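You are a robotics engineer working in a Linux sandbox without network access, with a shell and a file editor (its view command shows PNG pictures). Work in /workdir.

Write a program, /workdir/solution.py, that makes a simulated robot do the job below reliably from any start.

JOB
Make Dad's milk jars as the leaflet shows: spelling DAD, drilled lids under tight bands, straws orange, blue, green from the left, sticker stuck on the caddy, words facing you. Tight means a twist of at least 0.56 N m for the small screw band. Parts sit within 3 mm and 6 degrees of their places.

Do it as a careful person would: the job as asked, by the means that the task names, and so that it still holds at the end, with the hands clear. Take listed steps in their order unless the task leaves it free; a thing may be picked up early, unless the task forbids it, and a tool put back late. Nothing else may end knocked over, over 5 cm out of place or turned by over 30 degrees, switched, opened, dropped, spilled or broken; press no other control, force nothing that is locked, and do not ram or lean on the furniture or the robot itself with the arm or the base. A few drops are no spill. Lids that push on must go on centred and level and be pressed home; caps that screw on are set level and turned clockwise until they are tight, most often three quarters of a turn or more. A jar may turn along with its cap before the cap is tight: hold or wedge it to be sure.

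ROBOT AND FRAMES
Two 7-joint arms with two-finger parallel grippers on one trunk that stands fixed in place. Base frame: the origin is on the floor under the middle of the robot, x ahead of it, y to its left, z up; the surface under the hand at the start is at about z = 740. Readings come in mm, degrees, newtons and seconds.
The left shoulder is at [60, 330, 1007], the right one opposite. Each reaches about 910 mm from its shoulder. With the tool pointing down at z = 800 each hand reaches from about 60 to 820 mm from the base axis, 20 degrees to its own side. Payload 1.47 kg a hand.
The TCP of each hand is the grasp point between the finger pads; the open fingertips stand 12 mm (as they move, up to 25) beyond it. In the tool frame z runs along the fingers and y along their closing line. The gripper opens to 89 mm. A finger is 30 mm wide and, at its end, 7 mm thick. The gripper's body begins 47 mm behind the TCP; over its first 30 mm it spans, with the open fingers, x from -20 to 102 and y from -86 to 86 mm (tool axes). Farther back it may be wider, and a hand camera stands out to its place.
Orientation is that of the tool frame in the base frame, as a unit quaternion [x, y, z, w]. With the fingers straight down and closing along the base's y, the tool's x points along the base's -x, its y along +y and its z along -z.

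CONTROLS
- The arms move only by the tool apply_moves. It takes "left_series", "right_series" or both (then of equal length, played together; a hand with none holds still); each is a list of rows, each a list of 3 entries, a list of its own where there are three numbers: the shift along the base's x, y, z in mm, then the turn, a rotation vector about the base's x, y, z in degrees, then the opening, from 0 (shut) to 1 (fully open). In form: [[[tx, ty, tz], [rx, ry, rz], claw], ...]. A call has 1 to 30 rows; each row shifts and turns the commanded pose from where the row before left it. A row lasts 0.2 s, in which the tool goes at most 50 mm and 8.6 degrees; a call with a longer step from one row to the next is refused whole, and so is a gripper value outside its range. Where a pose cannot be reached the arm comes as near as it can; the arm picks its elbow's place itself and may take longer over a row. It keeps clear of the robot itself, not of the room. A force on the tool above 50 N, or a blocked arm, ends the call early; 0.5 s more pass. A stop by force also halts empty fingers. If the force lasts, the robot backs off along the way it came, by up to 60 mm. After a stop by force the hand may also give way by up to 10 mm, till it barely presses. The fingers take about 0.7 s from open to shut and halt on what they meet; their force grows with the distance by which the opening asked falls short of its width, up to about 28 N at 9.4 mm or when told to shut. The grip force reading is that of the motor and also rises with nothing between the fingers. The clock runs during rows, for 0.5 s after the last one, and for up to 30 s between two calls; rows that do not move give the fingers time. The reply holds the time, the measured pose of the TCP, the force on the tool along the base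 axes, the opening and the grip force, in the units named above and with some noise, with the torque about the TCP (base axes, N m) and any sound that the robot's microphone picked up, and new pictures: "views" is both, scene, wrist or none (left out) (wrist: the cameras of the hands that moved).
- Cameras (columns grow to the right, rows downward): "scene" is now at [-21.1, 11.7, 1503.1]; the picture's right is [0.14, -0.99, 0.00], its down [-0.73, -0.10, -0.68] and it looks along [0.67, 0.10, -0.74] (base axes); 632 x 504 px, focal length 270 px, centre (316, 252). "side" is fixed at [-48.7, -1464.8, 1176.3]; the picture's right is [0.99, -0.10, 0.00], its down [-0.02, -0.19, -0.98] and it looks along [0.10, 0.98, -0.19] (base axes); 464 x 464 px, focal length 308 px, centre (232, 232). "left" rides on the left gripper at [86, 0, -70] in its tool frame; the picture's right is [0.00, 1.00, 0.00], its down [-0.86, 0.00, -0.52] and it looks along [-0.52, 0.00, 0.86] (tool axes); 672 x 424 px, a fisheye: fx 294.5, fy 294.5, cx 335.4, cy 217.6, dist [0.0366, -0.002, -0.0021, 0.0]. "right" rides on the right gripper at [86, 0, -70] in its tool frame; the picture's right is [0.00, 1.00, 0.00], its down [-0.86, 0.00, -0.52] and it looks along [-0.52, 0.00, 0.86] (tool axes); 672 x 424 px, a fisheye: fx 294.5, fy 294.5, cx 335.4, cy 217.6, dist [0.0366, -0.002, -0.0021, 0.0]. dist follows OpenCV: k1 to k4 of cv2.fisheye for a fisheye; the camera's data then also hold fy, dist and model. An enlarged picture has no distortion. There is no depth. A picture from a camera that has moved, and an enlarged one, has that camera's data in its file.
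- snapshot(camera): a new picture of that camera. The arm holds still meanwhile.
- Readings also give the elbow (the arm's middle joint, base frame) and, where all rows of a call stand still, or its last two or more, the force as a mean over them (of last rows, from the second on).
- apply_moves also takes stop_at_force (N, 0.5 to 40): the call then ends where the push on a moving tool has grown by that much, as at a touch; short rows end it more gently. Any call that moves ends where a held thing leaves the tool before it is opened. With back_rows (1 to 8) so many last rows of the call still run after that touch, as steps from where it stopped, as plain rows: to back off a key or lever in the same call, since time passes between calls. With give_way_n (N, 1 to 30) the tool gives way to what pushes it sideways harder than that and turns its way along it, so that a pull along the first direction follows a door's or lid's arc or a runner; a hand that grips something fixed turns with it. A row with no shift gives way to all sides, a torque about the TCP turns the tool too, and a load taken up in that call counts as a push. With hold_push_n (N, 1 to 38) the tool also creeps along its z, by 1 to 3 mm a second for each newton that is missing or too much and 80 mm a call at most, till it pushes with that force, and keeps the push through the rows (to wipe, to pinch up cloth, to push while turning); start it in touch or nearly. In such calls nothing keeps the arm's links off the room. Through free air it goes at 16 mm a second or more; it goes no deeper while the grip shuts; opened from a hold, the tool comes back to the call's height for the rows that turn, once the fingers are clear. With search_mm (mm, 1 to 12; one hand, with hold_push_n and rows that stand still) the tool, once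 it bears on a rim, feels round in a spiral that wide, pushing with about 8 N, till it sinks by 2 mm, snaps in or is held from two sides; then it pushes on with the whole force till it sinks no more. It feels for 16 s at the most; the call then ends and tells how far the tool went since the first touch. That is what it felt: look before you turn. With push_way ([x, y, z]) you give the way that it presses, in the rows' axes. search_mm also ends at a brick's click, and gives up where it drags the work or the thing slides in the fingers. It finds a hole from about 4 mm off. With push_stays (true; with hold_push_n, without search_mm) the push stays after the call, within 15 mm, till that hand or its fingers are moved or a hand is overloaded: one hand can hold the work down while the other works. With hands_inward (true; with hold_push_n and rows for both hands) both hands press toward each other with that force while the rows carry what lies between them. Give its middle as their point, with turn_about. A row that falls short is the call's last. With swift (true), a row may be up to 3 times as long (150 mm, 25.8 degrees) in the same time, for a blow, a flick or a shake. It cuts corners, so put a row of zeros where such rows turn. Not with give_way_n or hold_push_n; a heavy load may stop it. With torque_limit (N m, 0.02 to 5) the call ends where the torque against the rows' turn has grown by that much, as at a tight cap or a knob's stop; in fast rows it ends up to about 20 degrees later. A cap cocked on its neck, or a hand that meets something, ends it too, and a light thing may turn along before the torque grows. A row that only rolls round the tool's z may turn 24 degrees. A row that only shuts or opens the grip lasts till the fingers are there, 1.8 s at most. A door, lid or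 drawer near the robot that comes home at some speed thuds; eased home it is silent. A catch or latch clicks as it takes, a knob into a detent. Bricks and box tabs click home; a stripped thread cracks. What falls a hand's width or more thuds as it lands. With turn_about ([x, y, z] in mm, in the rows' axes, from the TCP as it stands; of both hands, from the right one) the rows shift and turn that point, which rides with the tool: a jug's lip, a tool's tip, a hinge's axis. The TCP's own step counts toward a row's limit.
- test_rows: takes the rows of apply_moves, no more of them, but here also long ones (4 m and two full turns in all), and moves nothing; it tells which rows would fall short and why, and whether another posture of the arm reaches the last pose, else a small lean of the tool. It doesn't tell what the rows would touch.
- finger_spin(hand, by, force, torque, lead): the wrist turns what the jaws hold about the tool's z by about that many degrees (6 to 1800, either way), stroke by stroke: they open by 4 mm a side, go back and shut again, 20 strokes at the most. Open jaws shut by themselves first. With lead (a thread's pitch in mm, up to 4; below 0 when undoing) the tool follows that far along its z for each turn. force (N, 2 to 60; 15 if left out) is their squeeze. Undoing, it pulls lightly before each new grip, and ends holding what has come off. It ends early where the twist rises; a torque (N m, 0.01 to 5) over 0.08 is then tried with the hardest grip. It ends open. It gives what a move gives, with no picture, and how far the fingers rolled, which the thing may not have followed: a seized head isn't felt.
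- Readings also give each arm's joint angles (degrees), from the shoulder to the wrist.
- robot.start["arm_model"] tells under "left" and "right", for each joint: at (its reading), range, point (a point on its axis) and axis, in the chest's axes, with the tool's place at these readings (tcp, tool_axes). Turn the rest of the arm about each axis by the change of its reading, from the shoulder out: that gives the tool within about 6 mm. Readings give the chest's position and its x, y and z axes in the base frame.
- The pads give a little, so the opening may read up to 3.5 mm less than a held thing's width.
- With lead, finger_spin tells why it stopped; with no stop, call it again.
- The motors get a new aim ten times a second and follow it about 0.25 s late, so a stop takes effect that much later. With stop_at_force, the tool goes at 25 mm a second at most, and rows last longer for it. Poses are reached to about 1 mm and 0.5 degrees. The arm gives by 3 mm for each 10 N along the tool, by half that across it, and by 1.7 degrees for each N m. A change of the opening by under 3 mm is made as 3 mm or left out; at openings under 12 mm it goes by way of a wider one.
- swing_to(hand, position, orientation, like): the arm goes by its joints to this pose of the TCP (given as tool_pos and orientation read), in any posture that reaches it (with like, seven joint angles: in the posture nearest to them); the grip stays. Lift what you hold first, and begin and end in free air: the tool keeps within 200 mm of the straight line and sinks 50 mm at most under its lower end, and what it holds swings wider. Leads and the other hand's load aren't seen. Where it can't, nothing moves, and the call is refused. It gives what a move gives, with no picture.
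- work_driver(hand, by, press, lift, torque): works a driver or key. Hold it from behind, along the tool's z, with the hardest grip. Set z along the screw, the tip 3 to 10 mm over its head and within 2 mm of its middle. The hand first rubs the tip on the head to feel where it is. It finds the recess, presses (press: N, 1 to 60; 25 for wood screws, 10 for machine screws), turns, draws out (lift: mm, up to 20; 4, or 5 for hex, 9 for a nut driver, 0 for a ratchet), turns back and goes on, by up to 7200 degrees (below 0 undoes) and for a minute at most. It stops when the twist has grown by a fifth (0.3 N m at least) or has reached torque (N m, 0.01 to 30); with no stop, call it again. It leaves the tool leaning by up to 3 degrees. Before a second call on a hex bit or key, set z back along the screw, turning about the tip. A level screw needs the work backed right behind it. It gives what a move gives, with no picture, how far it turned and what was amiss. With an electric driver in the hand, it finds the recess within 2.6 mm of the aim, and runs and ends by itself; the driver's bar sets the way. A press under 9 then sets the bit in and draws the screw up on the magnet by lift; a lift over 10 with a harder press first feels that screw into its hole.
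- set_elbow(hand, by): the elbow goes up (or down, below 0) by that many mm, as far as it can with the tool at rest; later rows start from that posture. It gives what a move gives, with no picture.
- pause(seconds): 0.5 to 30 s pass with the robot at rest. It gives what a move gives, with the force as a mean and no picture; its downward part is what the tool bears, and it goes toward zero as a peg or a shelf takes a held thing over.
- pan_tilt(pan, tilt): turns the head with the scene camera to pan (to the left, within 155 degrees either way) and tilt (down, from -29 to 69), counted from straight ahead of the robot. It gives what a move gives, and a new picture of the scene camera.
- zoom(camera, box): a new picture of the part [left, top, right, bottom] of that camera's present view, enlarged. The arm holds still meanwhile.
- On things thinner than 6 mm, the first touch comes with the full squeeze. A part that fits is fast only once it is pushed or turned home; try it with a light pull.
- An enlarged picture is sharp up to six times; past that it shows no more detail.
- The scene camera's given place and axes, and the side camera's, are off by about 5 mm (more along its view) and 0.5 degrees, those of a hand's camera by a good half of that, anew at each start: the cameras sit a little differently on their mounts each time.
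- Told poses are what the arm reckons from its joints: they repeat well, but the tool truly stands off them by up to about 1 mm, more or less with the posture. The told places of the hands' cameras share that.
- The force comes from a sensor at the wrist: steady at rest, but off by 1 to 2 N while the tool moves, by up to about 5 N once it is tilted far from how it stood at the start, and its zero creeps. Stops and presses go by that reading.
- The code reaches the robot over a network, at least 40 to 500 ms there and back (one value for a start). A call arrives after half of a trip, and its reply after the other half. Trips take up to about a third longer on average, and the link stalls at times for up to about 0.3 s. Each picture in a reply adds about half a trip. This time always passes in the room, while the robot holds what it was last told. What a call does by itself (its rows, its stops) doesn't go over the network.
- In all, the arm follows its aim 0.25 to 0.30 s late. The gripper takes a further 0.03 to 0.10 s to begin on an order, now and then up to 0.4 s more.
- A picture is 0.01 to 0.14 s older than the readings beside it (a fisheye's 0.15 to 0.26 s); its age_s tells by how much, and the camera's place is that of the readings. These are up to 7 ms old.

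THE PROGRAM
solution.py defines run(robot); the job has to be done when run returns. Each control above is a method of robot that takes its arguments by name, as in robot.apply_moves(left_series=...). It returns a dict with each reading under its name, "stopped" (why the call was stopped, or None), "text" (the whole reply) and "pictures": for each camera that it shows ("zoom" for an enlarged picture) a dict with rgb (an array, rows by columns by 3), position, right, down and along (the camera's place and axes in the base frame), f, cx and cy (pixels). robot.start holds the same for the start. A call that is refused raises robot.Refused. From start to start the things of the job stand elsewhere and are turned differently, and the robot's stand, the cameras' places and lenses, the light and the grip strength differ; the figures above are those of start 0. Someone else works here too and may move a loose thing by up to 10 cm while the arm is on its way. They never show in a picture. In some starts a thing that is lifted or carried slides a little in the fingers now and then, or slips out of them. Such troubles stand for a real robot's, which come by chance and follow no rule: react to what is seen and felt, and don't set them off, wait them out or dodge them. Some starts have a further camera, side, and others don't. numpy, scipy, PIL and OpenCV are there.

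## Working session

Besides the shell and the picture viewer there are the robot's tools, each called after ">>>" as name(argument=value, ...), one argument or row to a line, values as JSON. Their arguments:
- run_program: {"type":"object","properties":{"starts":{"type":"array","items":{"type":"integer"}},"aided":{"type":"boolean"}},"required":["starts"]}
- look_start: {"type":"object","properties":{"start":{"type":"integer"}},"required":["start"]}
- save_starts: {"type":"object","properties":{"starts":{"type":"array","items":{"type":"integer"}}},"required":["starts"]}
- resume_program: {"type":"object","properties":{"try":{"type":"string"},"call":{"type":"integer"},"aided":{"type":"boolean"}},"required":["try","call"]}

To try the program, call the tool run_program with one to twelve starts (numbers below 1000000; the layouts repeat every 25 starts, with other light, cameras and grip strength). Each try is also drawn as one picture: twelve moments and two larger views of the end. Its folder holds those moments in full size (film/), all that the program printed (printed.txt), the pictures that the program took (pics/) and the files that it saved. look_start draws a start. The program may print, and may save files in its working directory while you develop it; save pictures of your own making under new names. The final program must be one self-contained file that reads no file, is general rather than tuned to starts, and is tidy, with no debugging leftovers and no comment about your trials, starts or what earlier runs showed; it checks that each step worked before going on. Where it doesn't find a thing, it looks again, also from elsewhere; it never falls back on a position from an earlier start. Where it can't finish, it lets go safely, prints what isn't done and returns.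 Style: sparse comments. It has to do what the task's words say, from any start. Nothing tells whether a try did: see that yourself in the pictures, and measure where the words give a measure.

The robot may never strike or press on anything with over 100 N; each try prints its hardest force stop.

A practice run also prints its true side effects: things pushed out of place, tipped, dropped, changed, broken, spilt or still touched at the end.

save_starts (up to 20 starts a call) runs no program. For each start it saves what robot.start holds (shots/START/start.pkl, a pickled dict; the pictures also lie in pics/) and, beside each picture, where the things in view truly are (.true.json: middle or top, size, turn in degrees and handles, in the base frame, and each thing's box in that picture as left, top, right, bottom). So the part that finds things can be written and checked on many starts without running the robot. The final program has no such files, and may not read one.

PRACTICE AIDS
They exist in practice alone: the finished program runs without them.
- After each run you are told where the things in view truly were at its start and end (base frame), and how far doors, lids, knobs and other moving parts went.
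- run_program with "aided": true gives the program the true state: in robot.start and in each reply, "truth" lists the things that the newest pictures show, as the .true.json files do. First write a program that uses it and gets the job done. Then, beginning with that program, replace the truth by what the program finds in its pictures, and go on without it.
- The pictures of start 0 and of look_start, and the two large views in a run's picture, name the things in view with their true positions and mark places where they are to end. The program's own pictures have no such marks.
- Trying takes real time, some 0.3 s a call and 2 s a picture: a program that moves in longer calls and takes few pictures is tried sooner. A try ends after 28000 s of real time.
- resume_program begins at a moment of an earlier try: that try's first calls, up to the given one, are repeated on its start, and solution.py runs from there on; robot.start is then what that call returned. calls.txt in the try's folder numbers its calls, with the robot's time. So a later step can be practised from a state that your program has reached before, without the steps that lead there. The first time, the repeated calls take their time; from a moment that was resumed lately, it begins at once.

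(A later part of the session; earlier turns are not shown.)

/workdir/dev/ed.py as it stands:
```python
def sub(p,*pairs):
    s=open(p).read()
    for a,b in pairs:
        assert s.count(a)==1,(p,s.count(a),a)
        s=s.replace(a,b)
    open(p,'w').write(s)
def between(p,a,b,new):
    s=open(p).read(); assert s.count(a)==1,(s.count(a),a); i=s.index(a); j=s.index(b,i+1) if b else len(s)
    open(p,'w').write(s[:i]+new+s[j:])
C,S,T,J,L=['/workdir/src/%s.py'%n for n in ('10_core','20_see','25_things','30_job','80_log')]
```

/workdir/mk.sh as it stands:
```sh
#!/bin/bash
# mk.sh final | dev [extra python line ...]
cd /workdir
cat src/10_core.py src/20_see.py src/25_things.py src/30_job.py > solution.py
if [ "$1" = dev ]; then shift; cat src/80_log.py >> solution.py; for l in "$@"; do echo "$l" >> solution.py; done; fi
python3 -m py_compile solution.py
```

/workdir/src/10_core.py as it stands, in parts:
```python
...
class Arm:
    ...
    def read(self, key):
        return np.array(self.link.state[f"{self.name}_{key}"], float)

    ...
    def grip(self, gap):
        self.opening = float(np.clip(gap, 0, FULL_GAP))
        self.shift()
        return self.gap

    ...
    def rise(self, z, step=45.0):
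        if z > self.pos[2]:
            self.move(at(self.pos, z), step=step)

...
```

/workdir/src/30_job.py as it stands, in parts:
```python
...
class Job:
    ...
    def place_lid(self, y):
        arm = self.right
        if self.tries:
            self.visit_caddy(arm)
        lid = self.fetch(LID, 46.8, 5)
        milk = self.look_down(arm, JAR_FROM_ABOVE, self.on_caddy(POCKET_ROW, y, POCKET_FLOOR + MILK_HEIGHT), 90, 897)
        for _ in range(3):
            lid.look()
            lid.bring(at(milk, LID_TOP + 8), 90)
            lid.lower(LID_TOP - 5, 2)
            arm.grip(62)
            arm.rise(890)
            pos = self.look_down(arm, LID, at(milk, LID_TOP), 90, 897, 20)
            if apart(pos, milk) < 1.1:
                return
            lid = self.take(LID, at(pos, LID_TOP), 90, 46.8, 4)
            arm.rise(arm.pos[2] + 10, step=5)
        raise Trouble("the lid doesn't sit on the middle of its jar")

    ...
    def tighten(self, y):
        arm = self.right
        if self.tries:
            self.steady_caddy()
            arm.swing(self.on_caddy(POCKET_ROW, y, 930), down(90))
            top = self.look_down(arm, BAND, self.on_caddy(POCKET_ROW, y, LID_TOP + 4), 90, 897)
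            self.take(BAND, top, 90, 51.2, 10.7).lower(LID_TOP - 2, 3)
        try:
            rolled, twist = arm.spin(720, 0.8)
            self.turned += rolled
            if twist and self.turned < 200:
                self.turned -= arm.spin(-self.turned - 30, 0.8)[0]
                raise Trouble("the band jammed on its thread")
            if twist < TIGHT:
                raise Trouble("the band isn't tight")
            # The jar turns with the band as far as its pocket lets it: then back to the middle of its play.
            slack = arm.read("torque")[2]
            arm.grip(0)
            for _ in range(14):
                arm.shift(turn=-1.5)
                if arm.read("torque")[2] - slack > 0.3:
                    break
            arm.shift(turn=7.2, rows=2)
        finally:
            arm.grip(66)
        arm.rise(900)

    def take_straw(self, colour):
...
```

```bash
cd /workdir && cat src/20_see.py src/25_things.py; cat dev/sum.py; cat rs.py; ls; ls dev
```

```text
# ---------------------------------------------------------------- matching outlines

# What an edge looks like: any step, darker inside, brighter inside, less yellow inside, or a bright line.
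STEP, DARK, BRIGHT, PALE, LINE = range(5)


class Outline:
    """Edge points with their outward ways, the side from which each shows, and their look."""

    def __init__(self, points, along, out, side, look):
        self.points = np.array(points, float)
        self.along, self.out, self.side = (np.broadcast_to(v, self.points.shape) for v in (along, out, side))
        self.look = np.broadcast_to(look, len(self.points))

    def parts(self):
        return self.points, self.along, self.out, self.side, self.look

    def __add__(self, other):
        return Outline(*map(np.concatenate, zip(self.parts(), other.parts())))

    def placed(self, pos, rot=np.eye(3)):
        return Outline(self.points @ rot.T + pos, self.along @ rot.T, self.out @ rot.T, self.side @ rot.T, self.look)

    def seen_from(self, origin):
        shows = np.sum(self.side * (origin - self.points), axis=1) > 0
        return Outline(*(part[shows] for part in self.parts()))


def path(corners, spacing, look, side=UP):
    """An outline along corners that run anticlockwise as seen from its side."""
    corners = np.array(corners, float)
    corners = np.pad(corners, ((0, 0), (0, 3 - corners.shape[1])))
    legs = np.diff(corners, axis=0)
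    length = np.r_[0, np.cumsum(np.linalg.norm(legs, axis=1))]
    count = max(1, round(length[-1] / spacing))
    marks = (np.arange(count) + 0.5) * length[-1] / count
    leg = np.searchsorted(length, marks) - 1
    along = legs[leg] / np.diff(length)[leg, None]
    return Outline(corners[leg] + along * (marks - length[leg])[:, None], along, np.cross(along, side), side, look)


def circle(radius, z, look, half=None):
    """A level circle; of a silhouette only the "near" or the "far" half shows."""
    angle = np.linspace(0, 2 * np.pi, int(12 + 2.5 * radius), endpoint=False)
    out = np.c_[np.cos(angle), np.sin(angle), 0 * angle]
    return Outline(radius * out + z * UP, np.cross(UP, out), out, {None: UP, "near": out, "far": -out}[half], look)


def flanks(radius, low, high, toward, look):
    """The two sides of an upright cylinder, seen from a level offset."""
    bearing = azimuth(toward)
    spread = np.degrees(np.arccos(min(1.0, radius / np.hypot(*toward[:2]))))
    heights = np.outer(np.linspace(low, high, 20), UP)
    left, right = (Outline(radius * way(a) + heights, UP, way(a), way(bearing), look)
                   for a in (bearing - spread, bearing + spread))
    return left + right


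def ranked(hits):
    return sorted(hits, key=lambda hit: -hit[0])


def best(hits):
    return ranked(hits)[0]


def contrast(inside, on, outside, look):
    step = outside - inside
    if look == STEP:
        return np.sqrt(np.mean(step ** 2, axis=-1)) + np.abs(step[..., 0] - step[..., 2])
    if look in (DARK, BRIGHT):
        return step.mean(axis=-1) * (0.5 if look == DARK else -0.5)
    if look == PALE:
        return 2 * (step[..., 0] - step[..., 2])
    return 0.5 * (on - np.maximum(inside, outside)).mean(axis=-1)


def saturated(strength):
    strength = np.maximum(np.nan_to_num(strength), 0)
    return strength / (strength + 0.06)


def across(outline, spot):
    """Where the outline's points lie under a projection, and the outward ways there."""
    points = spot(outline.points)
    normal = (spot(outline.points + 0.1 * outline.along) - points) @ [[0, 1], [-1, 0]]
    normal *= np.sign(np.sum(normal * (spot(outline.points + 0.1 * outline.out) - points), axis=1))[:, None]
    return points, normal / (np.linalg.norm(normal, axis=1, keepdims=True) + 1e-12)


def search(outline, view, pos, rot, reach, cell, turns=(0,), count=1, spacing=0):
    """Slides and turns an outline in its own plane; gives the best (score, pos, rot)."""
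    cell = max(cell, view.pixel_size(pos))
    eye = rot.T @ (view.origin - pos)

    def spot(points):
        return (eye + (points - eye) * eye[2] / (eye[2] - points[:, 2:]))[:, :2] / cell

    shapes = [outline.placed(0, rz(turn)).seen_from(eye) for turn in turns]
    spots = [across(shape, spot) for shape in shapes]
    steps = int(np.ceil(np.asarray(reach) / cell))
    half = steps + int(max(np.abs(points).max() for points, _ in spots)) + 3
    grid = np.arange(-half, half + 0.6, 0.5) * cell - cell / 4
    plane = pos + grid[None, :, None] * rot[:, 0] + grid[:, None, None] * rot[:, 1]
    flat = cv2.resize(view.sample(view.project(plane)), None, fx=0.5, fy=0.5, interpolation=cv2.INTER_AREA)

    def moved(by):
        return cv2.warpAffine(flat, np.c_[np.eye(2), -by], flat.shape[1::-1], borderValue=(np.nan,) * 3)

    @functools.lru_cache(None)
    def evidence(look, sector):
        normal, tangent = 1.5 * way(22.5 * sector)[:2], 1.5 * way(22.5 * sector + 90)[:2]
        strength = contrast(moved(-normal), flat, moved(normal), look)
        clutter = contrast(moved(-tangent), flat, moved(tangent), look)
        return saturated(strength - np.abs(clutter))

    scores = np.zeros((len(turns), 2 * steps + 1, 2 * steps + 1), np.float32)
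    for score, shape, (points, normal) in zip(scores, shapes, spots):
        sectors = np.round(np.degrees(np.arctan2(normal[:, 1], normal[:, 0])) / 22.5).astype(int) % 16
        for (x, y), look, sector in zip(np.round(points).astype(int) + half, shape.look, sectors):
            score += evidence(look, sector)[y - steps:y + steps + 1, x - steps:x + steps + 1] / len(points)
    found = []
    for _ in range(count):
        turn, y, x = np.unravel_index(scores.argmax(), scores.shape)
        found.append((float(scores.max()), pos + rot[:, :2] @ [x - steps, y - steps] * cell, rot @ rz(turns[turn])))
        near = int(spacing / cell)
        scores[:, max(0, y - near):y + near, max(0, x - near):x + near] = 0
    return found


def edges(outline, view, width):
    """For each point, how many pixels outward its edge lies, and how clear it is."""
    points, normal = across(outline, view.project)
    offsets = np.linspace(-2.5 * width, 2.5 * width, 31)
    pixels = points[:, None] + offsets[:, None] * normal[:, None]
    strength = np.zeros(pixels.shape[:2])
    for look in set(outline.look):
        these = outline.look == look
        span = max(1.5, width / 2, 0.8 / view.pixel_size(outline.points[0]) if look == LINE else 0)
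        step = span * normal[these, None]
        strength[these] = contrast(*(view.sample(pixels[these] + k * step) for k in (-1, 0, 1)), look)
    shown = np.isfinite(strength).all(axis=1)
    strength = np.maximum(np.nan_to_num(strength), 0)
    weight = strength ** 3 * np.exp(-0.5 * (offsets / width) ** 2) + 1e-12
    offset = weight @ offsets / weight.sum(axis=1)
    peak = saturated(strength[:, 11:20].max(axis=1) - 0.5 * np.median(strength, axis=1))
    return points, normal, offset, shown * peak * np.exp(-0.5 * (offset / width) ** 2)


def fit(outline, views, pos, rot, slack, blur=1.0):
    """Draws an outline onto the edges in the views; slack is its freedom in its own axes (mm, degrees)."""
    def posed(change):
        change = change * slack
        return pos + rot @ change[:3], rot @ Rotation.from_rotvec(change[3:], degrees=True).as_matrix()

    change, clear = np.zeros(6), []
    for share in np.repeat([1.0, 0.6, 0.35, 0.2], 4) if blur else [0.0]:
        normal_matrix, pull, clear = np.eye(6), -change, []
        for view in views:
            now, now_rot = posed(change)
            shape = outline.seen_from(now_rot.T @ (view.origin - now))
            width = max(1.6, share * blur / view.pixel_size(now))
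            points, normal, offset, weight = edges(shape.placed(now, now_rot), view, width)
            nudged = [shape.placed(*posed(change + 1e-3 * axis)).points for axis in np.eye(6)]
            slope = np.sum((view.project(nudged) - points) * normal, axis=2) / 1e-3
            normal_matrix += (slope * weight ** 2) @ slope.T / 4
            pull += (slope * weight ** 2) @ offset / 4
            clear.append(weight.mean())
        change += np.linalg.solve(normal_matrix, pull)
    return (float(np.mean(clear)), *posed(change))


# ---------------------------------------------------------------- the things

class Kind:
    """A sort of thing: its outline from afar, its outline for a first close search, and its parts for the fit."""

    def __init__(self, name, radius, heights, rough, flat, parts, turns=(0,), tile=480):
        self.name, self.radius, self.heights, self.turns, self.tile = name, radius, heights, turns, tile
        self.rough, self.flat, self.parts = rough, flat, parts
        self.outline = functools.reduce(Outline.__add__, parts)
        self.cell = max(0.6, radius / 45)

    def fit(self, view, pos, rot, slack, blur=1.0):
        """Like fit; the score is that of the part that shows worst."""
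        _, pos, rot = fit(self.outline, [view], pos, rot, slack, blur)
        return min(fit(part, [view], pos, rot, 0, 0)[0] for part in self.parts), pos, rot

    def spot(self, view, guesses, rot, reach, tilt=0, depth=2):
        """The best (score, pos, rot) within reach of the guesses."""
        turns = (0,) if len(self.turns) == 1 else np.arange(-8, 9, 2)
        hits = [hit for guess in guesses for hit in search(self.flat, view, guess, rot, reach, self.cell, turns, 3, 8)]
        slack = (3, 3, depth, tilt, tilt, 3 * (len(turns) > 1))
        return best(self.fit(view, pos, rot, slack, 2 * self.cell) for _, pos, rot in ranked(hits)[:4])

    def scan(self, view, middle):
        """Likely places within 240 mm of a point, seen from afar."""
        def around(centre, reach, count):
            return search(self.rough, view, centre, rz(azimuth(centre - view.origin)), reach,
                          max(1.5, self.cell), self.turns, count, 45)

        offsets = np.arange(-240, 240, self.tile) + self.tile / 2
        hits = [hit for x in offsets for y in offsets
                for hit in around(at(middle, self.heights[0]) + (x, y, 0), self.tile / 2, 5)]
        return hits if len(offsets) == 1 else [around(pos, 35, 1)[0] for _, pos, _ in ranked(hits)[:14]]


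def box(x0, y0, x1, y1, spacing):
    return path([(x0, y0), (x1, y0), (x1, y1), (x0, y1), (x0, y0)], spacing, STEP)


def bubble(half_width, half_height, look):
    angle = np.linspace(0, 2 * np.pi, 121)
    ring = np.c_[np.cos(angle), np.sin(angle)]
    return path(np.sign(ring) * np.abs(ring) ** 0.4 * (half_width, half_height), 2.5, look)


def strokes(width, *lines):
    """Both edges of white strokes on black."""
    line = functools.reduce(Outline.__add__, (path(corners, 2, DARK) for corners in lines))
    left, right = (Outline(line.points - inward * width / 2, line.along, inward, UP, DARK)
                   for inward in (line.out, -line.out))
    return left + right


def facing(angle):
    """The frame of an upright sheet whose face looks toward a heading."""
    return np.c_[way(angle + 90), UP, way(angle)]


# The caddy's origin is on its top; its x points from the deck to the pockets.
CADDY_TOP, POCKET_FLOOR, DECK, POCKET_ROW, POCKETS = 774.0, 752.0, -34.0, 26.0, (74.0, 0.0, -74.0)
CADDY_EDGES = functools.reduce(Outline.__add__, [box(-2.25, y - 28.25, 54.25, y + 28.25, 4) for y in POCKETS],
                               box(-66, -115, 66, 115, 6))
CADDY = Kind("caddy", 133, [CADDY_TOP], CADDY_EDGES, CADDY_EDGES, [CADDY_EDGES], range(0, 360, 3))

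# The sticker's x runs along its words.
STICKER_EDGE = bubble(42.3, 18, DARK)
WORDS = strokes(1.6, [(-4.2, -2), (-4.2, 9)], [(1.7, -2), (1.7, 9)], [(-12.4, 5), (-16.4, -8.5)], [(13.7, -2), (13.7, 8)],
                [(5, -2), (5, 8)], [(-31.1, -2), (-31.1, 3)], [(-26.2, -2), (-26.2, 3)], [(-20.9, -2), (-20.9, 3)])
STICKER = Kind("sticker", 46, [786.5], STICKER_EDGE, STICKER_EDGE + WORDS, [bubble(40.6, 16.75, LINE), WORDS],
               range(-132, -23, 6))

# A jar's origin is on its milk, this high over its foot; its x looks out of its label.
MILK_HEIGHT, MOUTH, LABEL_PLACE = 59.0, 36.0, np.array([26.7, 0.0, -15.0])
MILK = circle(24.4, 0, STEP) + circle(24.4, 0, PALE, "far")
GLASS = circle(22.5, MOUTH, PALE, "far")
JAR = Kind("jar", 35, [floor + MILK_HEIGHT for floor in (TRAY, TABLE, CADDY_TOP)],
           circle(24, 0, PALE, "far") + GLASS + flanks(24.5, -47, 1, -700 * way(0), PALE) + circle(24, -52, PALE, "near"),
           MILK, [MILK + GLASS], tile=120)
BORE = circle(19.15, MOUTH, DARK) + circle(19.15, MOUTH - 9.6, BRIGHT)
JAR_FROM_ABOVE = Kind("jar", 26, JAR.heights, None, BORE, [BORE])
LABELS = {"A": bubble(18.2, 17.4, DARK) + strokes(2.7, [(-8.7, -10.5), (-1.2, 8)], [(8.7, -10.5), (1.2, 8)]),
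          "D": bubble(16.3, 17.4, DARK) + strokes(2.7, [(-5.5, -9), (-5.5, 9)], [
              (-2, -10.3), (2.5, -8.2), (5.5, -4.5), (6.6, 0), (5.7, 4.7), (2.6, 8.8), (-2, 10.8)])}

# Lids and bands have their origin on their top.
LID_DEPTH, BAND_DEPTH = 3.0, 14.0
RIM = circle(22.7, 0, STEP, "far") + circle(22.7, -2.6, STEP, "near")
HOLE = circle(4.9, -1.3, STEP, "near") + circle(4.9, -2.8, STEP, "far")
LID = Kind("lid", 24, [761.0, TRAY + LID_DEPTH, TABLE + LID_DEPTH, CADDY_TOP + LID_DEPTH],
           circle(22.7, -1, PALE) + RIM + HOLE + HOLE, RIM + HOLE, [RIM, HOLE])
INNER, OUTER = circle(19.35, 0, STEP), circle(24.95, -0.9, STEP)
BAND = Kind("band", 26, [TRAY + BAND_DEPTH, TABLE + BAND_DEPTH, CADDY_TOP + BAND_DEPTH],
            circle(24.05, 0, PALE) + INNER, INNER + OUTER, [INNER, OUTER])
SHUT_TOP = Kind("lid under its band", 26, [], None, OUTER + HOLE + HOLE, [OUTER + INNER, HOLE.placed(-UP)])

# A straw's colour is known by how red, green and blue swing along its stripes.
STRAW_LENGTH, STRIPE = 150.0, 18.75
STRAW_COLOURS = {"orange": (0.06, 0.39, 0.92), "blue": (0.84, 0.51, 0.18), "green": (0.72, 0.33, 0.61)}


def search_straw(view, top, length, colour, reach, cell):
    """The best (score, top) for an upright straw of this colour that shows over this length."""
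    steps = np.arange(-reach, reach, cell)
    depths = np.arange(2, length, 2.5)
    hits = []
    for x in steps[::2]:
        tops = top + np.c_[np.full_like(steps, x), steps, 0 * steps]
        tones = view.sample(view.project(tops[:, None] - depths[:, None] * UP))
        swing = np.exp(2j * np.pi * depths / STRIPE) @ (tones - tones.mean(axis=1, keepdims=True)) / len(depths)
        matched = np.abs(swing @ STRAW_COLOURS[colour])
        scores = np.nan_to_num(matched - 3 * np.sqrt(np.abs(np.sum(np.abs(swing) ** 2, axis=1) - matched ** 2)))
        hits.append((float(scores.max()), tops[scores.argmax()]))
    return best(hits)


def straw_axis(views, point, low, high):
    """From two views of a straw's sides between two heights over a point: a score, its place there, its direction."""
    scores, normals = [], []
    for view in views:
        frame = facing(azimuth(view.origin - point))
        middle = point + UP * (low + high) / 2
        sides = flanks(3.5, (low - high) / 2, (high - low) / 2, view.origin - point, STEP).placed(0, frame.T)
        _, pos, frame = search(sides, view, middle, frame, 12, 0.5, np.arange(-12, 12.1, 1))[0]
        score, pos, frame = fit(sides, [view], pos, frame, (2, 0, 0, 0, 0, 2))
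        scores.append(score)
        normals.append(unit(np.cross(pos - view.origin, frame[:, 1])))
    axis = unit(np.cross(*normals))
    place = np.linalg.solve([*normals, UP], [*(n @ view.origin for n, view in zip(normals, views)), point[2]])
    return min(scores), place, axis * np.sign(axis[2])


def read_label(view, milk):
    """The best (score, letter, frame of the jar) for the label of the jar that stands here."""
    hits = []
    for letter, label in LABELS.items():
        tries = [search(label, view, milk + rz(angle) @ LABEL_PLACE, facing(angle), 6, 0.6)[0]
                 for angle in azimuth(view.origin - milk) + np.arange(-57, 58, 3)]
        for _, pos, frame in ranked(tries)[:4]:
            score, _, frame = fit(label, [view], pos, frame, (2, 2, 2, 0, 3, 0))
            hits.append((score, letter, frame @ facing(0).T))
    return best(hits)


def fingers(gap):
    """The fingers' silhouette for their own camera, about the middle of the tips."""
    def edge(start, end, out):
        return Outline(np.linspace(start, end, 14), np.subtract(end, start) / 10, out, (1, 0, -1), DARK)

    halves = []
    for s in (1, -1):
        y = s * gap / 2
        halves.append(edge((14.3, y + 3 * s, -0.65), (14.3, y + 6.3 * s, -0.65), UP)
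                      + edge((15, y + 7.4 * s, -3), (15, y + 7.4 * s, -12), (0, s, 0))
                      + edge((7.5, y + 14.1 * s, -19), (7.5, y + 14.1 * s, -30), (0, s, 0))
                      + edge((10, y, -1.4), (-10, y, -1.4), (0, -s, 0))
                      + edge((-14.5, y, -5), (-14.5, y, -30), (0, -s, 0)))
    return halves[0] + halves[1]


def find_fingers(view, pos, rot, gap):
    """How far from their told place the fingers seem to be, with a score."""
    tips = pos + tip_length(gap) * rot[:, 2]
    ray = unit(tips - view.origin)
    frame = np.c_[rot[:, 1], np.cross(ray, rot[:, 1]), ray]
    shape = fingers(gap).placed(0, frame.T @ rot)
    _, found, _ = best(search(shape, view, tips + depth * ray, frame, 12, 0.4)[0] for depth in range(-9, 10, 2))
    score, found, _ = fit(shape, [view], found, frame, (5, 5, 5, 0, 0, 0))
    return score, found - tips
import re,sys,glob
for r in sorted(glob.glob('/workdir/runs/%s*'%sys.argv[1])):
    L=open(r+'/say.txt').read().split('\n');o=[];last=None
    for l in L:
        if '=====' in l:
            step=l.split('===== ')[1].split(' time')[0]
            if step[:3] in('jar','lid','ban') or 'straw' in step: o.append('|'+step.replace('the ','').replace(' straw','').replace(' ',''))
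        m=re.search(r'see caddy .*true \[(.*?)\] yaw (\S+)',l)
        if m and m.groups()!=last and 'place_caddy' not in l: o.append('C(%s,%s)'%(m[1].replace('.0','').replace(' ',''),m[2])); last=m.groups()
        if re.search(r'place_(band|lid|jar)\.\S*lower (right|left)',l): o.append('%.0f'%float(re.search(r'\[(.*?)\]',l)[1].split(',')[2]))
        if 'sight_straw straw_axis' in l: o.append('ax')
        if 'fingers rolled' in l: o.append('spin'+re.search(r'fingers rolled: (\S+?)\.',l)[1]+''.join(re.findall(r'at about( [\d.]+)',l)))
        m=re.search(r'slide \[(.*?)\]',l)
        if m and any(abs(float(x))>0 for x in m[1].split()): o.append('slide['+','.join('%.1f'%float(x) for x in m[1].split())+']')
        if 'SOUND' in l: o.append(l[-40:])
        if 'TROUBLE' in l: o.append('<'+l.split(' ',4)[4]+'>')
        if 'END' in l: o.append(l[:90])
    print(r.split('start')[1],' '.join(o))
#!/usr/bin/env python3
# rs.py RUN:step[,RUN:step] [extra lines] -> dev build that resumes at these steps
import sys,json,subprocess,os
os.chdir('/workdir');R=[]
for spec in sys.argv[1].split(','):
    run,step=spec.split(':')
    st=[s for s in map(json.loads,open('runs/%s/state.jsonl'%run)) if s['step']==step][0]
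    calls=[l.split() for l in open('runs/%s/calls.txt'%run)]
    st['time']=float([c for c in calls if c[0]==str(st['n'])][0][1]);R.append(st);print(run,step,'call',st['n'],'time',st['time'],st.get('t'))
subprocess.run(['./mk.sh','dev',"RESUME=r'''%s'''"%json.dumps(R)]+sys.argv[2:])
__pycache__
b.sh
dev
mk.sh
mont.py
pics
rs.py
runs
shots
solution.py
src
src_old1
src_old2
start0
truth.py
a1.py
c1.py
cal.pkl
cal.py
e1.py
e10.py
e2.py
e3.py
e4.py
e5.py
e6.py
e7.py
e8.py
e9.py
ed.py
kin.py
lg.py
lib0.py
ln.py
post.py
pv.py
s1.py
s2.py
stk.py
sum.py
t.py
t1.py
t2.py
t3.py
t4.py
t5.py
t6.py
t7.py
t8.py
t9.py
u1.py
u2.py
u3.py
vz.py
x1.py
x2.py
x3.py
x4.py
```

```bash
cd /workdir && python3 - <<'E'
exec(open('/workdir/dev/ed.py').read())
sub(J,("""            arm.grip(62)
            arm.rise(890)
""","""            arm.grip(62)
            self.held = None
            arm.rise(890)
"""),("""        finally:
            arm.grip(66)
""","""        finally:
            arm.grip(66)
            self.held = None
"""))
E
./mk.sh dev "TRIES=4" && echo ok
```

```text
ok
```

>>> run_program(
  starts=[50,51,102,54,55,107,58,34,37,113,64,65],
  aided=true,
)

```text
start 50: the program ran to its end; ended at 1284 s after 705 calls; force stops 0; side effects: none; picture: runs/046_start50/film.png
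truly, at the start (base frame, mm): oak jar caddy middle [604.0, 34.0, 757.0], turned -88.0 degrees; small mason jar middle [590.0, 322.0, 793.0], turned -89.0 degrees; small drilled lid middle [659.0, -177.0, 759.0], turned -90.0 degrees; striped straw middle [756.0, 306.0, 825.0], turned -89.0 degrees; small mason jar middle [607.0, 229.0, 793.0], turned -89.0 degrees; small drilled lid middle [658.0, -269.0, 759.0], turned -90.0 degrees; striped straw middle [753.0, 426.0, 825.0], turned -89.0 degrees; small mason jar middle [551.0, 434.0, 793.0], turned 120.0 degrees; small drilled lid middle [658.0, -361.0, 759.0], turned -90.0 degrees; striped straw middle [754.0, 366.0, 825.0], turned -89.0 degrees; speech bubble sticker middle [568.0, -252.0, 786.0], turned -90.0 degrees; small screw band middle [746.0, -177.0, 753.0], turned -90.0 degrees; small screw band middle [745.0, -361.0, 753.0], turned -90.0 degrees; small screw band middle [745.0, -269.0, 753.0], turned -90.0 degrees; jar tray middle [650.0, 323.0, 760.0], turned -89.0 degrees
truly, at the end (base frame, mm): oak jar caddy middle [428.0, -5.0, 757.0], turned -90.0 degrees; small mason jar middle [454.0, 69.0, 799.0], turned -90.0 degrees; small drilled lid middle [453.0, -80.0, 847.0], turned -92.0 degrees; striped straw middle [454.0, 69.0, 832.0], turned -122.0 degrees; small mason jar middle [453.0, -5.0, 799.0], turned -91.0 degrees; small drilled lid middle [454.0, -5.0, 847.0], turned -90.0 degrees; striped straw middle [455.0, -4.0, 832.0], turned -122.0 degrees; small mason jar middle [453.0, -80.0, 799.0], turned -90.0 degrees; small drilled lid middle [454.0, 69.0, 847.0], turned -91.0 degrees; striped straw middle [453.0, -80.0, 832.0], turned -122.0 degrees; speech bubble sticker middle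 [394.0, -4.0, 774.0], turned -91.0 degrees; small screw band middle [453.0, -80.0, 843.0], turned -98.0 degrees; small screw band middle [454.0, 69.0, 843.0], turned -97.0 degrees; small screw band middle [454.0, -5.0, 843.0], turned -96.0 degrees

start 51: the program ran to its end; ended at 1278 s after 734 calls; force stops 0; side effects: none; picture: runs/046_start51/film.png
truly, at the start (base frame, mm): oak jar caddy middle [609.0, -6.0, 757.0], turned 13.0 degrees; small mason jar middle [584.0, 297.0, 793.0], turned -91.0 degrees; small drilled lid middle [660.0, -185.0, 759.0], turned -90.0 degrees; striped straw middle [749.0, 274.0, 825.0], turned -91.0 degrees; small mason jar middle [598.0, 203.0, 793.0], turned -91.0 degrees; small drilled lid middle [660.0, -277.0, 759.0], turned -90.0 degrees; striped straw middle [751.0, 394.0, 825.0], turned -91.0 degrees; small mason jar middle [550.0, 382.0, 793.0], turned 22.0 degrees; small drilled lid middle [660.0, -369.0, 759.0], turned -90.0 degrees; striped straw middle [750.0, 334.0, 825.0], turned -91.0 degrees; speech bubble sticker middle [570.0, -261.0, 786.0], turned -90.0 degrees; small screw band middle [747.0, -185.0, 753.0], turned -90.0 degrees; small screw band middle [747.0, -369.0, 753.0], turned -90.0 degrees; small screw band middle [747.0, -277.0, 753.0], turned -90.0 degrees; jar tray middle [645.0, 296.0, 760.0], turned -91.0 degrees
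truly, at the end (base frame, mm): oak jar caddy middle [428.0, -6.0, 757.0], turned -90.0 degrees; small mason jar middle [455.0, -79.0, 799.0], turned -90.0 degrees; small drilled lid middle [455.0, -79.0, 847.0], turned -90.0 degrees; striped straw middle [454.0, 69.0, 832.0], turned -124.0 degrees; small mason jar middle [454.0, -6.0, 799.0], turned -90.0 degrees; small drilled lid middle [454.0, -5.0, 847.0], turned -90.0 degrees; striped straw middle [454.0, -6.0, 832.0], turned -125.0 degrees; small mason jar middle [454.0, 68.0, 799.0], turned -90.0 degrees; small drilled lid middle [454.0, 68.0, 847.0], turned -89.0 degrees; striped straw middle [455.0, -79.0, 832.0], turned -125.0 degrees; speech bubble sticker middle [394.0, -6.0, 774.0], turned -90.0 degrees; small screw band middle [455.0, -79.0, 843.0], turned -96.0 degrees; small screw band middle [454.0, 68.0, 843.0], turned -97.0 degrees; small screw band middle [454.0, -6.0, 843.0], turned -97.0 degrees
band 2: the band is not in the hand

start 102: the program ran to its end; ended at 1029 s after 636 calls; force stops 0; side effects: none; picture: runs/046_start102/film.png
truly, at the start (base frame, mm): oak jar caddy middle [538.0, 27.0, 757.0], turned -147.0 degrees; small mason jar middle [587.0, 326.0, 793.0], turned -87.0 degrees; small drilled lid middle [651.0, -172.0, 759.0], turned -91.0 degrees; striped straw middle [753.0, 315.0, 825.0], turned -87.0 degrees; small mason jar middle [606.0, 234.0, 793.0], turned -87.0 degrees; small drilled lid middle [648.0, -264.0, 759.0], turned -91.0 degrees; striped straw middle [746.0, 435.0, 825.0], turned -87.0 degrees; small mason jar middle [607.0, 413.0, 793.0], turned -85.0 degrees; small drilled lid middle [646.0, -356.0, 759.0], turned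 -91.0 degrees; striped straw middle [749.0, 375.0, 825.0], turned -87.0 degrees; speech bubble sticker middle [558.0, -246.0, 786.0], turned -91.0 degrees; small screw band middle [738.0, -174.0, 753.0], turned -91.0 degrees; small screw band middle [733.0, -358.0, 753.0], turned -91.0 degrees; small screw band middle [735.0, -266.0, 753.0], turned -91.0 degrees; jar tray middle [647.0, 330.0, 760.0], turned -87.0 degrees
truly, at the end (base frame, mm): oak jar caddy middle [427.0, -6.0, 757.0], turned -90.0 degrees; small mason jar middle [452.0, -80.0, 799.0], turned -90.0 degrees; small drilled lid middle [453.0, -80.0, 847.0], turned -92.0 degrees; striped straw middle [454.0, 67.0, 832.0], turned -120.0 degrees; small mason jar middle [452.0, -7.0, 799.0], turned -90.0 degrees; small drilled lid middle [452.0, -6.0, 847.0], turned -92.0 degrees; striped straw middle [453.0, -7.0, 832.0], turned -120.0 degrees; small mason jar middle [453.0, 67.0, 799.0], turned -90.0 degrees; small drilled lid middle [454.0, 67.0, 847.0], turned -92.0 degrees; striped straw middle [452.0, -80.0, 832.0], turned -118.0 degrees; speech bubble sticker middle [393.0, -6.0, 774.0], turned -91.0 degrees; small screw band middle [453.0, -80.0, 843.0], turned -97.0 degrees; small screw band middle [453.0, 67.0, 843.0], turned -101.0 degrees; small screw band middle [453.0, -7.0, 843.0], turned -99.0 degrees

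start 54: the program ran to its end; ended at 1362 s after 689 calls; force stops 0; side effects: none; picture: runs/046_start54/film.png
truly, at the start (base frame, mm): oak jar caddy middle [674.0, 55.0, 757.0], turned -11.0 degrees; small mason jar middle [597.0, 317.0, 793.0], turned -90.0 degrees; small drilled lid middle [660.0, -185.0, 759.0], turned -90.0 degrees; striped straw middle [762.0, 298.0, 825.0], turned -90.0 degrees; small mason jar middle [612.0, 224.0, 793.0], turned -90.0 degrees; small drilled lid middle [660.0, -277.0, 759.0], turned -90.0 degrees; striped straw middle [761.0, 418.0, 825.0], turned -90.0 degrees; small mason jar middle [563.0, 406.0, 793.0], turned -134.0 degrees; small drilled lid middle [660.0, -369.0, 759.0], turned -90.0 degrees; striped straw middle [762.0, 358.0, 825.0], turned -90.0 degrees; speech bubble sticker middle [570.0, -261.0, 786.0], turned -90.0 degrees; small screw band middle [747.0, -185.0, 753.0], turned -90.0 degrees; small screw band middle [747.0, -369.0, 753.0], turned -90.0 degrees; small screw band middle [747.0, -277.0, 753.0], turned -90.0 degrees; jar tray middle [657.0, 317.0, 760.0], turned -90.0 degrees; lid tray middle [655.0, -280.0, 763.0], turned -90.0 degrees
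truly, at the end (base frame, mm): oak jar caddy middle [426.0, -3.0, 757.0], turned -90.0 degrees; small mason jar middle [452.0, -78.0, 799.0], turned -90.0 degrees; small drilled lid middle [453.0, 71.0, 847.0], turned -92.0 degrees; striped straw middle [454.0, 72.0, 832.0], turned -124.0 degrees; small mason jar middle [453.0, -3.0, 799.0], turned -90.0 degrees; small drilled lid middle [453.0, -3.0, 847.0], turned -90.0 degrees; striped straw middle [453.0, -3.0, 832.0], turned -122.0 degrees; small mason jar middle [453.0, 71.0, 799.0], turned -90.0 degrees; small drilled lid middle [452.0, -77.0, 847.0], turned -90.0 degrees; striped straw middle [453.0, -78.0, 832.0], turned -124.0 degrees; speech bubble sticker middle [393.0, -3.0, 774.0], turned -91.0 degrees; small screw band middle [453.0, -3.0, 843.0], turned -97.0 degrees; small screw band middle [452.0, -78.0, 843.0], turned -97.0 degrees; small screw band middle [453.0, 71.0, 843.0], turned -98.0 degrees

start 55: the program ran to its end; ended at 1283 s after 673 calls; force stops 0; side effects: none; picture: runs/046_start55/film.png
truly, at the start (base frame, mm): oak jar caddy middle [620.0, -2.0, 757.0], turned 14.0 degrees; small mason jar middle [588.0, 287.0, 793.0], turned -92.0 degrees; small drilled lid middle [651.0, -193.0, 759.0], turned -94.0 degrees; striped straw middle [753.0, 263.0, 825.0], turned -92.0 degrees; small mason jar middle [601.0, 194.0, 793.0], turned -92.0 degrees; small drilled lid middle [644.0, -285.0, 759.0], turned -94.0 degrees; striped straw middle [756.0, 383.0, 825.0], turned -92.0 degrees; small mason jar middle [587.0, 395.0, 793.0], turned 86.0 degrees; small drilled lid middle [637.0, -377.0, 759.0], turned -94.0 degrees; striped straw middle [754.0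, 323.0, 825.0], turned -92.0 degrees; speech bubble sticker middle [555.0, -262.0, 786.0], turned -94.0 degrees; small screw band middle [737.0, -200.0, 753.0], turned -94.0 degrees; small screw band middle [724.0, -383.0, 753.0], turned -94.0 degrees; small screw band middle [730.0, -292.0, 753.0], turned -94.0 degrees; jar tray middle [648.0, 286.0, 760.0], turned -92.0 degrees; lid tray middle [638.0, -288.0, 763.0], turned -94.0 degrees
truly, at the end (base frame, mm): oak jar caddy middle [427.0, -8.0, 757.0], turned -91.0 degrees; small mason jar middle [454.0, 65.0, 799.0], turned -91.0 degrees; small drilled lid middle [452.0, -82.0, 847.0], turned -106.0 degrees; striped straw middle [454.0, 65.0, 832.0], turned -125.0 degrees; small mason jar middle [452.0, -9.0, 799.0], turned -91.0 degrees; small drilled lid middle [452.0, -9.0, 847.0], turned -96.0 degrees; striped straw middle [452.0, -9.0, 832.0], turned -125.0 degrees; small mason jar middle [452.0, -82.0, 799.0], turned -91.0 degrees; small drilled lid middle [454.0, 66.0, 847.0], turned -95.0 degrees; striped straw middle [451.0, -83.0, 832.0], turned -125.0 degrees; speech bubble sticker middle [393.0, -7.0, 774.0], turned -91.0 degrees; small screw band middle [452.0, -82.0, 843.0], turned -104.0 degrees; small screw band middle [454.0, 65.0, 843.0], turned -101.0 degrees; small screw band middle [452.0, -9.0, 843.0], turned -101.0 degrees

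start 107: the program ran to its end; ended at 2018 s after 1193 calls; force stops 0; side effects: none; picture: runs/046_start107/film.png
truly, at the start (base frame, mm): oak jar caddy middle [528.0, 10.0, 757.0], turned 29.0 degrees; small mason jar middle [591.0, 309.0, 793.0], turned -92.0 degrees; small drilled lid middle [660.0, -185.0, 759.0], turned -90.0 degrees; striped straw middle [755.0, 283.0, 825.0], turned -92.0 degrees; small mason jar middle [602.0, 216.0, 793.0], turned -92.0 degrees; small drilled lid middle [660.0, -277.0, 759.0], turned -90.0 degrees; striped straw middle [760.0, 402.0, 825.0], turned -92.0 degrees; small mason jar middle [547.0, 407.0, 793.0], turned 123.0 degrees; small drilled lid middle [660.0, -369.0, 759.0], turned -90.0 degrees; striped straw middle [757.0, 342.0, 825.0], turned -92.0 degrees; speech bubble sticker middle [570.0, -260.0, 786.0], turned -90.0 degrees; small screw band middle [747.0, -185.0, 753.0], turned -90.0 degrees; small screw band middle [747.0, -369.0, 753.0], turned -90.0 degrees; small screw band middle [747.0, -277.0, 753.0], turned -90.0 degrees; jar tray middle [651.0, 307.0, 760.0], turned -92.0 degrees; lid tray middle [655.0, -280.0, 763.0], turned -90.0 degrees
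truly, at the end (base frame, mm): oak jar caddy middle [418.0, -8.0, 757.0], turned -95.0 degrees; small mason jar middle [450.0, 64.0, 799.0], turned -95.0 degrees; small drilled lid middle [437.0, -84.0, 847.0], turned -96.0 degrees; striped straw middle [450.0, 64.0, 832.0], turned -126.0 degrees; small mason jar middle [443.0, -11.0, 799.0], turned -95.0 degrees; small drilled lid middle [450.0, 64.0, 847.0], turned -102.0 degrees; striped straw middle [443.0, -12.0, 832.0], turned -126.0 degrees; small mason jar middle [437.0, -84.0, 799.0], turned -95.0 degrees; small drilled lid middle [443.0, -11.0, 847.0], turned -96.0 degrees; striped straw middle [437.0, -83.0, 832.0], turned -117.0 degrees; speech bubble sticker middle [383.0, -4.0, 774.0], turned -96.0 degrees; small screw band middle [443.0, -11.0, 843.0], turned -98.0 degrees; small screw band middle [437.0, -84.0, 843.0], turned -100.0 degrees; small screw band middle [450.0, 64.0, 843.0], turned -112.0 degrees
band 1: the band doesn't go into its place
band 3: the band doesn't go into its place

start 58: the program ran to its end; ended at 1167 s after 647 calls; force stops 0; side effects: none; picture: runs/046_start58/film.png
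truly, at the start (base frame, mm): oak jar caddy middle [614.0, 29.0, 757.0], turned 169.0 degrees; small mason jar middle [584.0, 311.0, 793.0], turned -86.0 degrees; small drilled lid middle [659.0, -189.0, 759.0], turned -92.0 degrees; striped straw middle [750.0, 302.0, 825.0], turned -86.0 degrees; small mason jar middle [605.0, 219.0, 793.0], turned -86.0 degrees; small drilled lid middle [656.0, -281.0, 759.0], turned -92.0 degrees; striped straw middle [743.0, 421.0, 825.0], turned -86.0 degrees; small mason jar middle [588.0, 404.0, 793.0], turned -86.0 degrees; small drilled lid middle [654.0, -373.0, 759.0], turned -92.0 degrees; striped straw middle [746.0, 362.0, 825.0], turned -86.0 degrees; speech bubble sticker middle [566.0, -262.0, 786.0], turned -92.0 degrees; small screw band middle [746.0, -191.0, 753.0], turned -92.0 degrees; small screw band middle [741.0, -375.0, 753.0], turned -92.0 degrees; small screw band middle [743.0, -283.0, 753.0], turned -92.0 degrees; lid tray middle [651.0, -284.0, 763.0], turned -92.0 degrees; jar tray middle [644.0, 315.0, 760.0], turned -86.0 degrees
truly, at the end (base frame, mm): oak jar caddy middle [428.0, -5.0, 757.0], turned -90.0 degrees; small mason jar middle [453.0, -79.0, 799.0], turned -90.0 degrees; small drilled lid middle [453.0, -79.0, 847.0], turned -91.0 degrees; striped straw middle [454.0, 69.0, 832.0], turned -120.0 degrees; small mason jar middle [454.0, -6.0, 799.0], turned -91.0 degrees; small drilled lid middle [454.0, -6.0, 847.0], turned -93.0 degrees; striped straw middle [454.0, -6.0, 832.0], turned -120.0 degrees; small mason jar middle [454.0, 68.0, 799.0], turned -91.0 degrees; small drilled lid middle [454.0, 68.0, 847.0], turned -93.0 degrees; striped straw middle [453.0, -79.0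, 832.0], turned -120.0 degrees; speech bubble sticker middle [392.0, -5.0, 774.0], turned -91.0 degrees; small screw band middle [453.0, -79.0, 843.0], turned -102.0 degrees; small screw band middle [454.0, 68.0, 843.0], turned -100.0 degrees; small screw band middle [454.0, -6.0, 843.0], turned -98.0 degrees
band 3: the fingers met something beside the band

start 34: the program ran to its end; ended at 1176 s after 754 calls; force stops 0; side effects: none; picture: runs/046_start34/film.png
truly, at the start (base frame, mm): oak jar caddy middle [603.0, 11.0, 757.0], turned -6.0 degrees; small mason jar middle [591.0, 330.0, 793.0], turned -92.0 degrees; small drilled lid middle [653.0, -193.0, 759.0], turned -90.0 degrees; striped straw middle [755.0, 304.0, 825.0], turned -92.0 degrees; small mason jar middle [603.0, 236.0, 793.0], turned -92.0 degrees; small drilled lid middle [654.0, -285.0, 759.0], turned -90.0 degrees; striped straw middle [760.0, 424.0, 825.0], turned -92.0 degrees; small mason jar middle [592.0, 445.0, 793.0], turned 9.0 degrees; small drilled lid middle [654.0, -377.0, 759.0], turned -90.0 degrees; striped straw middle [757.0, 364.0, 825.0], turned -92.0 degrees; speech bubble sticker middle [563.0, -270.0, 786.0], turned -90.0 degrees; small screw band middle [740.0, -193.0, 753.0], turned -90.0 degrees; small screw band middle [741.0, -377.0, 753.0], turned -90.0 degrees; small screw band middle [741.0, -285.0, 753.0], turned -90.0 degrees; jar tray middle [651.0, 328.0, 760.0], turned -92.0 degrees; lid tray middle [649.0, -288.0, 763.0], turned -90.0 degrees
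truly, at the end (base frame, mm): oak jar caddy middle [429.0, -4.0, 757.0], turned -89.0 degrees; small mason jar middle [455.0, 70.0, 799.0], turned -89.0 degrees; small drilled lid middle [455.0, 70.0, 847.0], turned -91.0 degrees; striped straw middle [455.0, 70.0, 832.0], turned -125.0 degrees; small mason jar middle [455.0, -4.0, 799.0], turned -90.0 degrees; small drilled lid middle [455.0, -4.0, 847.0], turned -90.0 degrees; striped straw middle [456.0, -4.0, 832.0], turned -126.0 degrees; small mason jar middle [456.0, -78.0, 799.0], turned -89.0 degrees; small drilled lid middle [456.0, -78.0, 847.0], turned -90.0 degrees; striped straw middle [457.0, -79.0, 832.0], turned -126.0 degrees; speech bubble sticker middle [396.0, -4.0, 774.0], turned -90.0 degrees; small screw band middle [455.0, 70.0, 843.0], turned -98.0 degrees; small screw band middle [456.0, -78.0, 843.0], turned -97.0 degrees; small screw band middle [455.0, -4.0, 843.0], turned -99.0 degrees

start 37: the program ran to its end; ended at 1095 s after 666 calls; force stops 0; side effects: none; picture: runs/046_start37/film.png
truly, at the start (base frame, mm): oak jar caddy middle [633.0, -71.0, 757.0], turned -138.0 degrees; small mason jar middle [595.0, 220.0, 793.0], turned -90.0 degrees; small drilled lid middle [653.0, -290.0, 759.0], turned -89.0 degrees; striped straw middle [760.0, 200.0, 825.0], turned -90.0 degrees; small mason jar middle [610.0, 127.0, 793.0], turned -90.0 degrees; small drilled lid middle [655.0, -382.0, 759.0], turned -89.0 degrees; striped straw middle [760.0, 320.0, 825.0], turned -90.0 degrees; small mason jar middle [569.0, 292.0, 793.0], turned 3.0 degrees; small drilled lid middle [657.0, -474.0, 759.0], turned -89.0 degrees; striped straw middle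 [760.0, 260.0, 825.0], turned -90.0 degrees; speech bubble sticker middle [565.0, -368.0, 786.0], turned -89.0 degrees; small screw band middle [740.0, -288.0, 753.0], turned -89.0 degrees; small screw band middle [744.0, -472.0, 753.0], turned -89.0 degrees; small screw band middle [742.0, -380.0, 753.0], turned -89.0 degrees; jar tray middle [655.0, 220.0, 760.0], turned -90.0 degrees; lid tray middle [650.0, -385.0, 763.0], turned -89.0 degrees
truly, at the end (base frame, mm): oak jar caddy middle [428.0, -5.0, 757.0], turned -91.0 degrees; small mason jar middle [453.0, -80.0, 799.0], turned -91.0 degrees; small drilled lid middle [454.0, 68.0, 847.0], turned -88.0 degrees; striped straw middle [454.0, 68.0, 832.0], turned -124.0 degrees; small mason jar middle [453.0, -6.0, 799.0], turned -90.0 degrees; small drilled lid middle [454.0, -6.0, 847.0], turned -89.0 degrees; striped straw middle [455.0, -6.0, 832.0], turned -116.0 degrees; small mason jar middle [454.0, 68.0, 799.0], turned -90.0 degrees; small drilled lid middle [453.0, -80.0, 847.0], turned -86.0 degrees; striped straw middle [453.0, -80.0, 832.0], turned -123.0 degrees; speech bubble sticker middle [393.0, -5.0, 774.0], turned -90.0 degrees; small screw band middle [455.0, 68.0, 843.0], turned -96.0 degrees; small screw band middle [453.0, -80.0, 843.0], turned -96.0 degrees; small screw band middle [454.0, -6.0, 843.0], turned -95.0 degrees; lid tray middle [646.0, -382.0, 763.0], turned -89.0 degrees

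start 113: the program ran to its end; ended at 1002 s after 650 calls; force stops 0; side effects: none; picture: runs/046_start113/film.png
truly, at the start (base frame, mm): oak jar caddy middle [670.0, 10.0, 757.0], turned 178.0 degrees; small mason jar middle [581.0, 302.0, 793.0], turned -95.0 degrees; small drilled lid middle [653.0, -197.0, 759.0], turned -89.0 degrees; striped straw middle [744.0, 268.0, 825.0], turned -95.0 degrees; small mason jar middle [588.0, 208.0, 793.0], turned -95.0 degrees; small drilled lid middle [654.0, -289.0, 759.0], turned -89.0 degrees; striped straw middle [754.0, 387.0, 825.0], turned -95.0 degrees; small mason jar middle [556.0, 415.0, 793.0], turned 5.0 degrees; small drilled lid middle [655.0, -381.0, 759.0], turned -89.0 degrees; striped straw middle [749.0, 328.0, 825.0], turned -95.0 degrees; speech bubble sticker middle [564.0, -274.0, 786.0], turned -89.0 degrees; small screw band middle [740.0, -196.0, 753.0], turned -89.0 degrees; small screw band middle [742.0, -380.0, 753.0], turned -89.0 degrees; small screw band middle [741.0, -288.0, 753.0], turned -89.0 degrees
truly, at the end (base frame, mm): oak jar caddy middle [428.0, -3.0, 757.0], turned -90.0 degrees; small mason jar middle [455.0, 70.0, 799.0], turned -91.0 degrees; small drilled lid middle [455.0, 70.0, 847.0], turned -90.0 degrees; striped straw middle [455.0, 70.0, 832.0], turned -129.0 degrees; small mason jar middle [453.0, -4.0, 799.0], turned -90.0 degrees; small drilled lid middle [453.0, -4.0, 847.0], turned -90.0 degrees; striped straw middle [454.0, -4.0, 832.0], turned -130.0 degrees; small mason jar middle [453.0, -78.0, 799.0], turned -91.0 degrees; small drilled lid middle [453.0, -78.0, 847.0], turned -91.0 degrees; striped straw middle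 [454.0, -78.0, 832.0], turned -129.0 degrees; speech bubble sticker middle [394.0, -3.0, 774.0], turned -91.0 degrees; small screw band middle [455.0, 70.0, 843.0], turned -96.0 degrees; small screw band middle [453.0, -78.0, 843.0], turned -100.0 degrees; small screw band middle [453.0, -4.0, 843.0], turned -97.0 degrees

start 64: the program ran to its end; ended at 1084 s after 658 calls; force stops 0; side effects: none; picture: runs/046_start64/film.png
truly, at the start (base frame, mm): oak jar caddy middle [606.0, 5.0, 757.0], turned -93.0 degrees; small mason jar middle [583.0, 322.0, 793.0], turned -95.0 degrees; small drilled lid middle [660.0, -185.0, 759.0], turned -90.0 degrees; striped straw middle [746.0, 288.0, 825.0], turned -95.0 degrees; small mason jar middle [590.0, 228.0, 793.0], turned -95.0 degrees; small drilled lid middle [660.0, -277.0, 759.0], turned -90.0 degrees; striped straw middle [755.0, 408.0, 825.0], turned -95.0 degrees; small mason jar middle [550.0, 432.0, 793.0], turned -40.0 degrees; small drilled lid middle [660.0, -369.0, 759.0], turned -90.0 degrees; striped straw middle [750.0, 348.0, 825.0], turned -95.0 degrees; speech bubble sticker middle [570.0, -261.0, 786.0], turned -90.0 degrees; small screw band middle [747.0, -185.0, 753.0], turned -90.0 degrees; small screw band middle [747.0, -369.0, 753.0], turned -90.0 degrees; small screw band middle [747.0, -277.0, 753.0], turned -90.0 degrees; lid tray middle [655.0, -280.0, 763.0], turned -90.0 degrees; jar tray middle [642.0, 317.0, 760.0], turned -95.0 degrees
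truly, at the end (base frame, mm): oak jar caddy middle [428.0, -5.0, 757.0], turned -91.0 degrees; small mason jar middle [455.0, 70.0, 799.0], turned -91.0 degrees; small drilled lid middle [455.0, 69.0, 847.0], turned -91.0 degrees; striped straw middle [456.0, 70.0, 832.0], turned -129.0 degrees; small mason jar middle [454.0, -6.0, 799.0], turned -91.0 degrees; small drilled lid middle [454.0, -6.0, 847.0], turned -95.0 degrees; striped straw middle [455.0, -5.0, 832.0], turned -129.0 degrees; small mason jar middle [453.0, -79.0, 799.0], turned -90.0 degrees; small drilled lid middle [454.0, -79.0, 847.0], turned -90.0 degrees; striped straw middle [453.0, -80.0, 832.0], turned -129.0 degrees; speech bubble sticker middle [394.0, -5.0, 774.0], turned -91.0 degrees; small screw band middle [455.0, 70.0, 843.0], turned -97.0 degrees; small screw band middle [454.0, -79.0, 843.0], turned -97.0 degrees; small screw band middle [454.0, -6.0, 843.0], turned -98.0 degrees

start 65: the program ran to its end; ended at 1249 s after 802 calls; force stops 0; side effects: none; picture: runs/046_start65/film.png
truly, at the start (base frame, mm): oak jar caddy middle [600.0, 5.0, 757.0], turned 6.0 degrees; small mason jar middle [589.0, 313.0, 793.0], turned -89.0 degrees; small drilled lid middle [649.0, -187.0, 759.0], turned -92.0 degrees; striped straw middle [754.0, 296.0, 825.0], turned -89.0 degrees; small mason jar middle [606.0, 220.0, 793.0], turned -89.0 degrees; small drilled lid middle [646.0, -279.0, 759.0], turned -92.0 degrees; striped straw middle [752.0, 416.0, 825.0], turned -89.0 degrees; small mason jar middle [555.0, 396.0, 793.0], turned 145.0 degrees; small drilled lid middle [643.0, -371.0, 759.0], turned -92.0 degrees; striped straw middle [753.0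, 356.0, 825.0], turned -89.0 degrees; speech bubble sticker middle [556.0, -260.0, 786.0], turned -92.0 degrees; small screw band middle [735.0, -190.0, 753.0], turned -92.0 degrees; small screw band middle [730.0, -374.0, 753.0], turned -92.0 degrees; small screw band middle [733.0, -282.0, 753.0], turned -92.0 degrees; jar tray middle [649.0, 314.0, 760.0], turned -89.0 degrees
truly, at the end (base frame, mm): oak jar caddy middle [427.0, -6.0, 757.0], turned -90.0 degrees; small mason jar middle [453.0, 69.0, 799.0], turned -90.0 degrees; small drilled lid middle [452.0, -80.0, 847.0], turned -92.0 degrees; striped straw middle [454.0, 69.0, 832.0], turned -122.0 degrees; small mason jar middle [452.0, -5.0, 799.0], turned -93.0 degrees; small drilled lid middle [452.0, -5.0, 847.0], turned -96.0 degrees; striped straw middle [453.0, -5.0, 832.0], turned -114.0 degrees; small mason jar middle [452.0, -80.0, 799.0], turned -90.0 degrees; small drilled lid middle [453.0, 68.0, 847.0], turned -94.0 degrees; striped straw middle [453.0, -81.0, 832.0], turned -116.0 degrees; speech bubble sticker middle [394.0, -5.0, 774.0], turned -90.0 degrees; small screw band middle [452.0, -80.0, 843.0], turned -112.0 degrees; small screw band middle [453.0, 69.0, 843.0], turned -98.0 degrees; small screw band middle [452.0, -5.0, 843.0], turned -103.0 degrees
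band 1: the band is not in the hand
```

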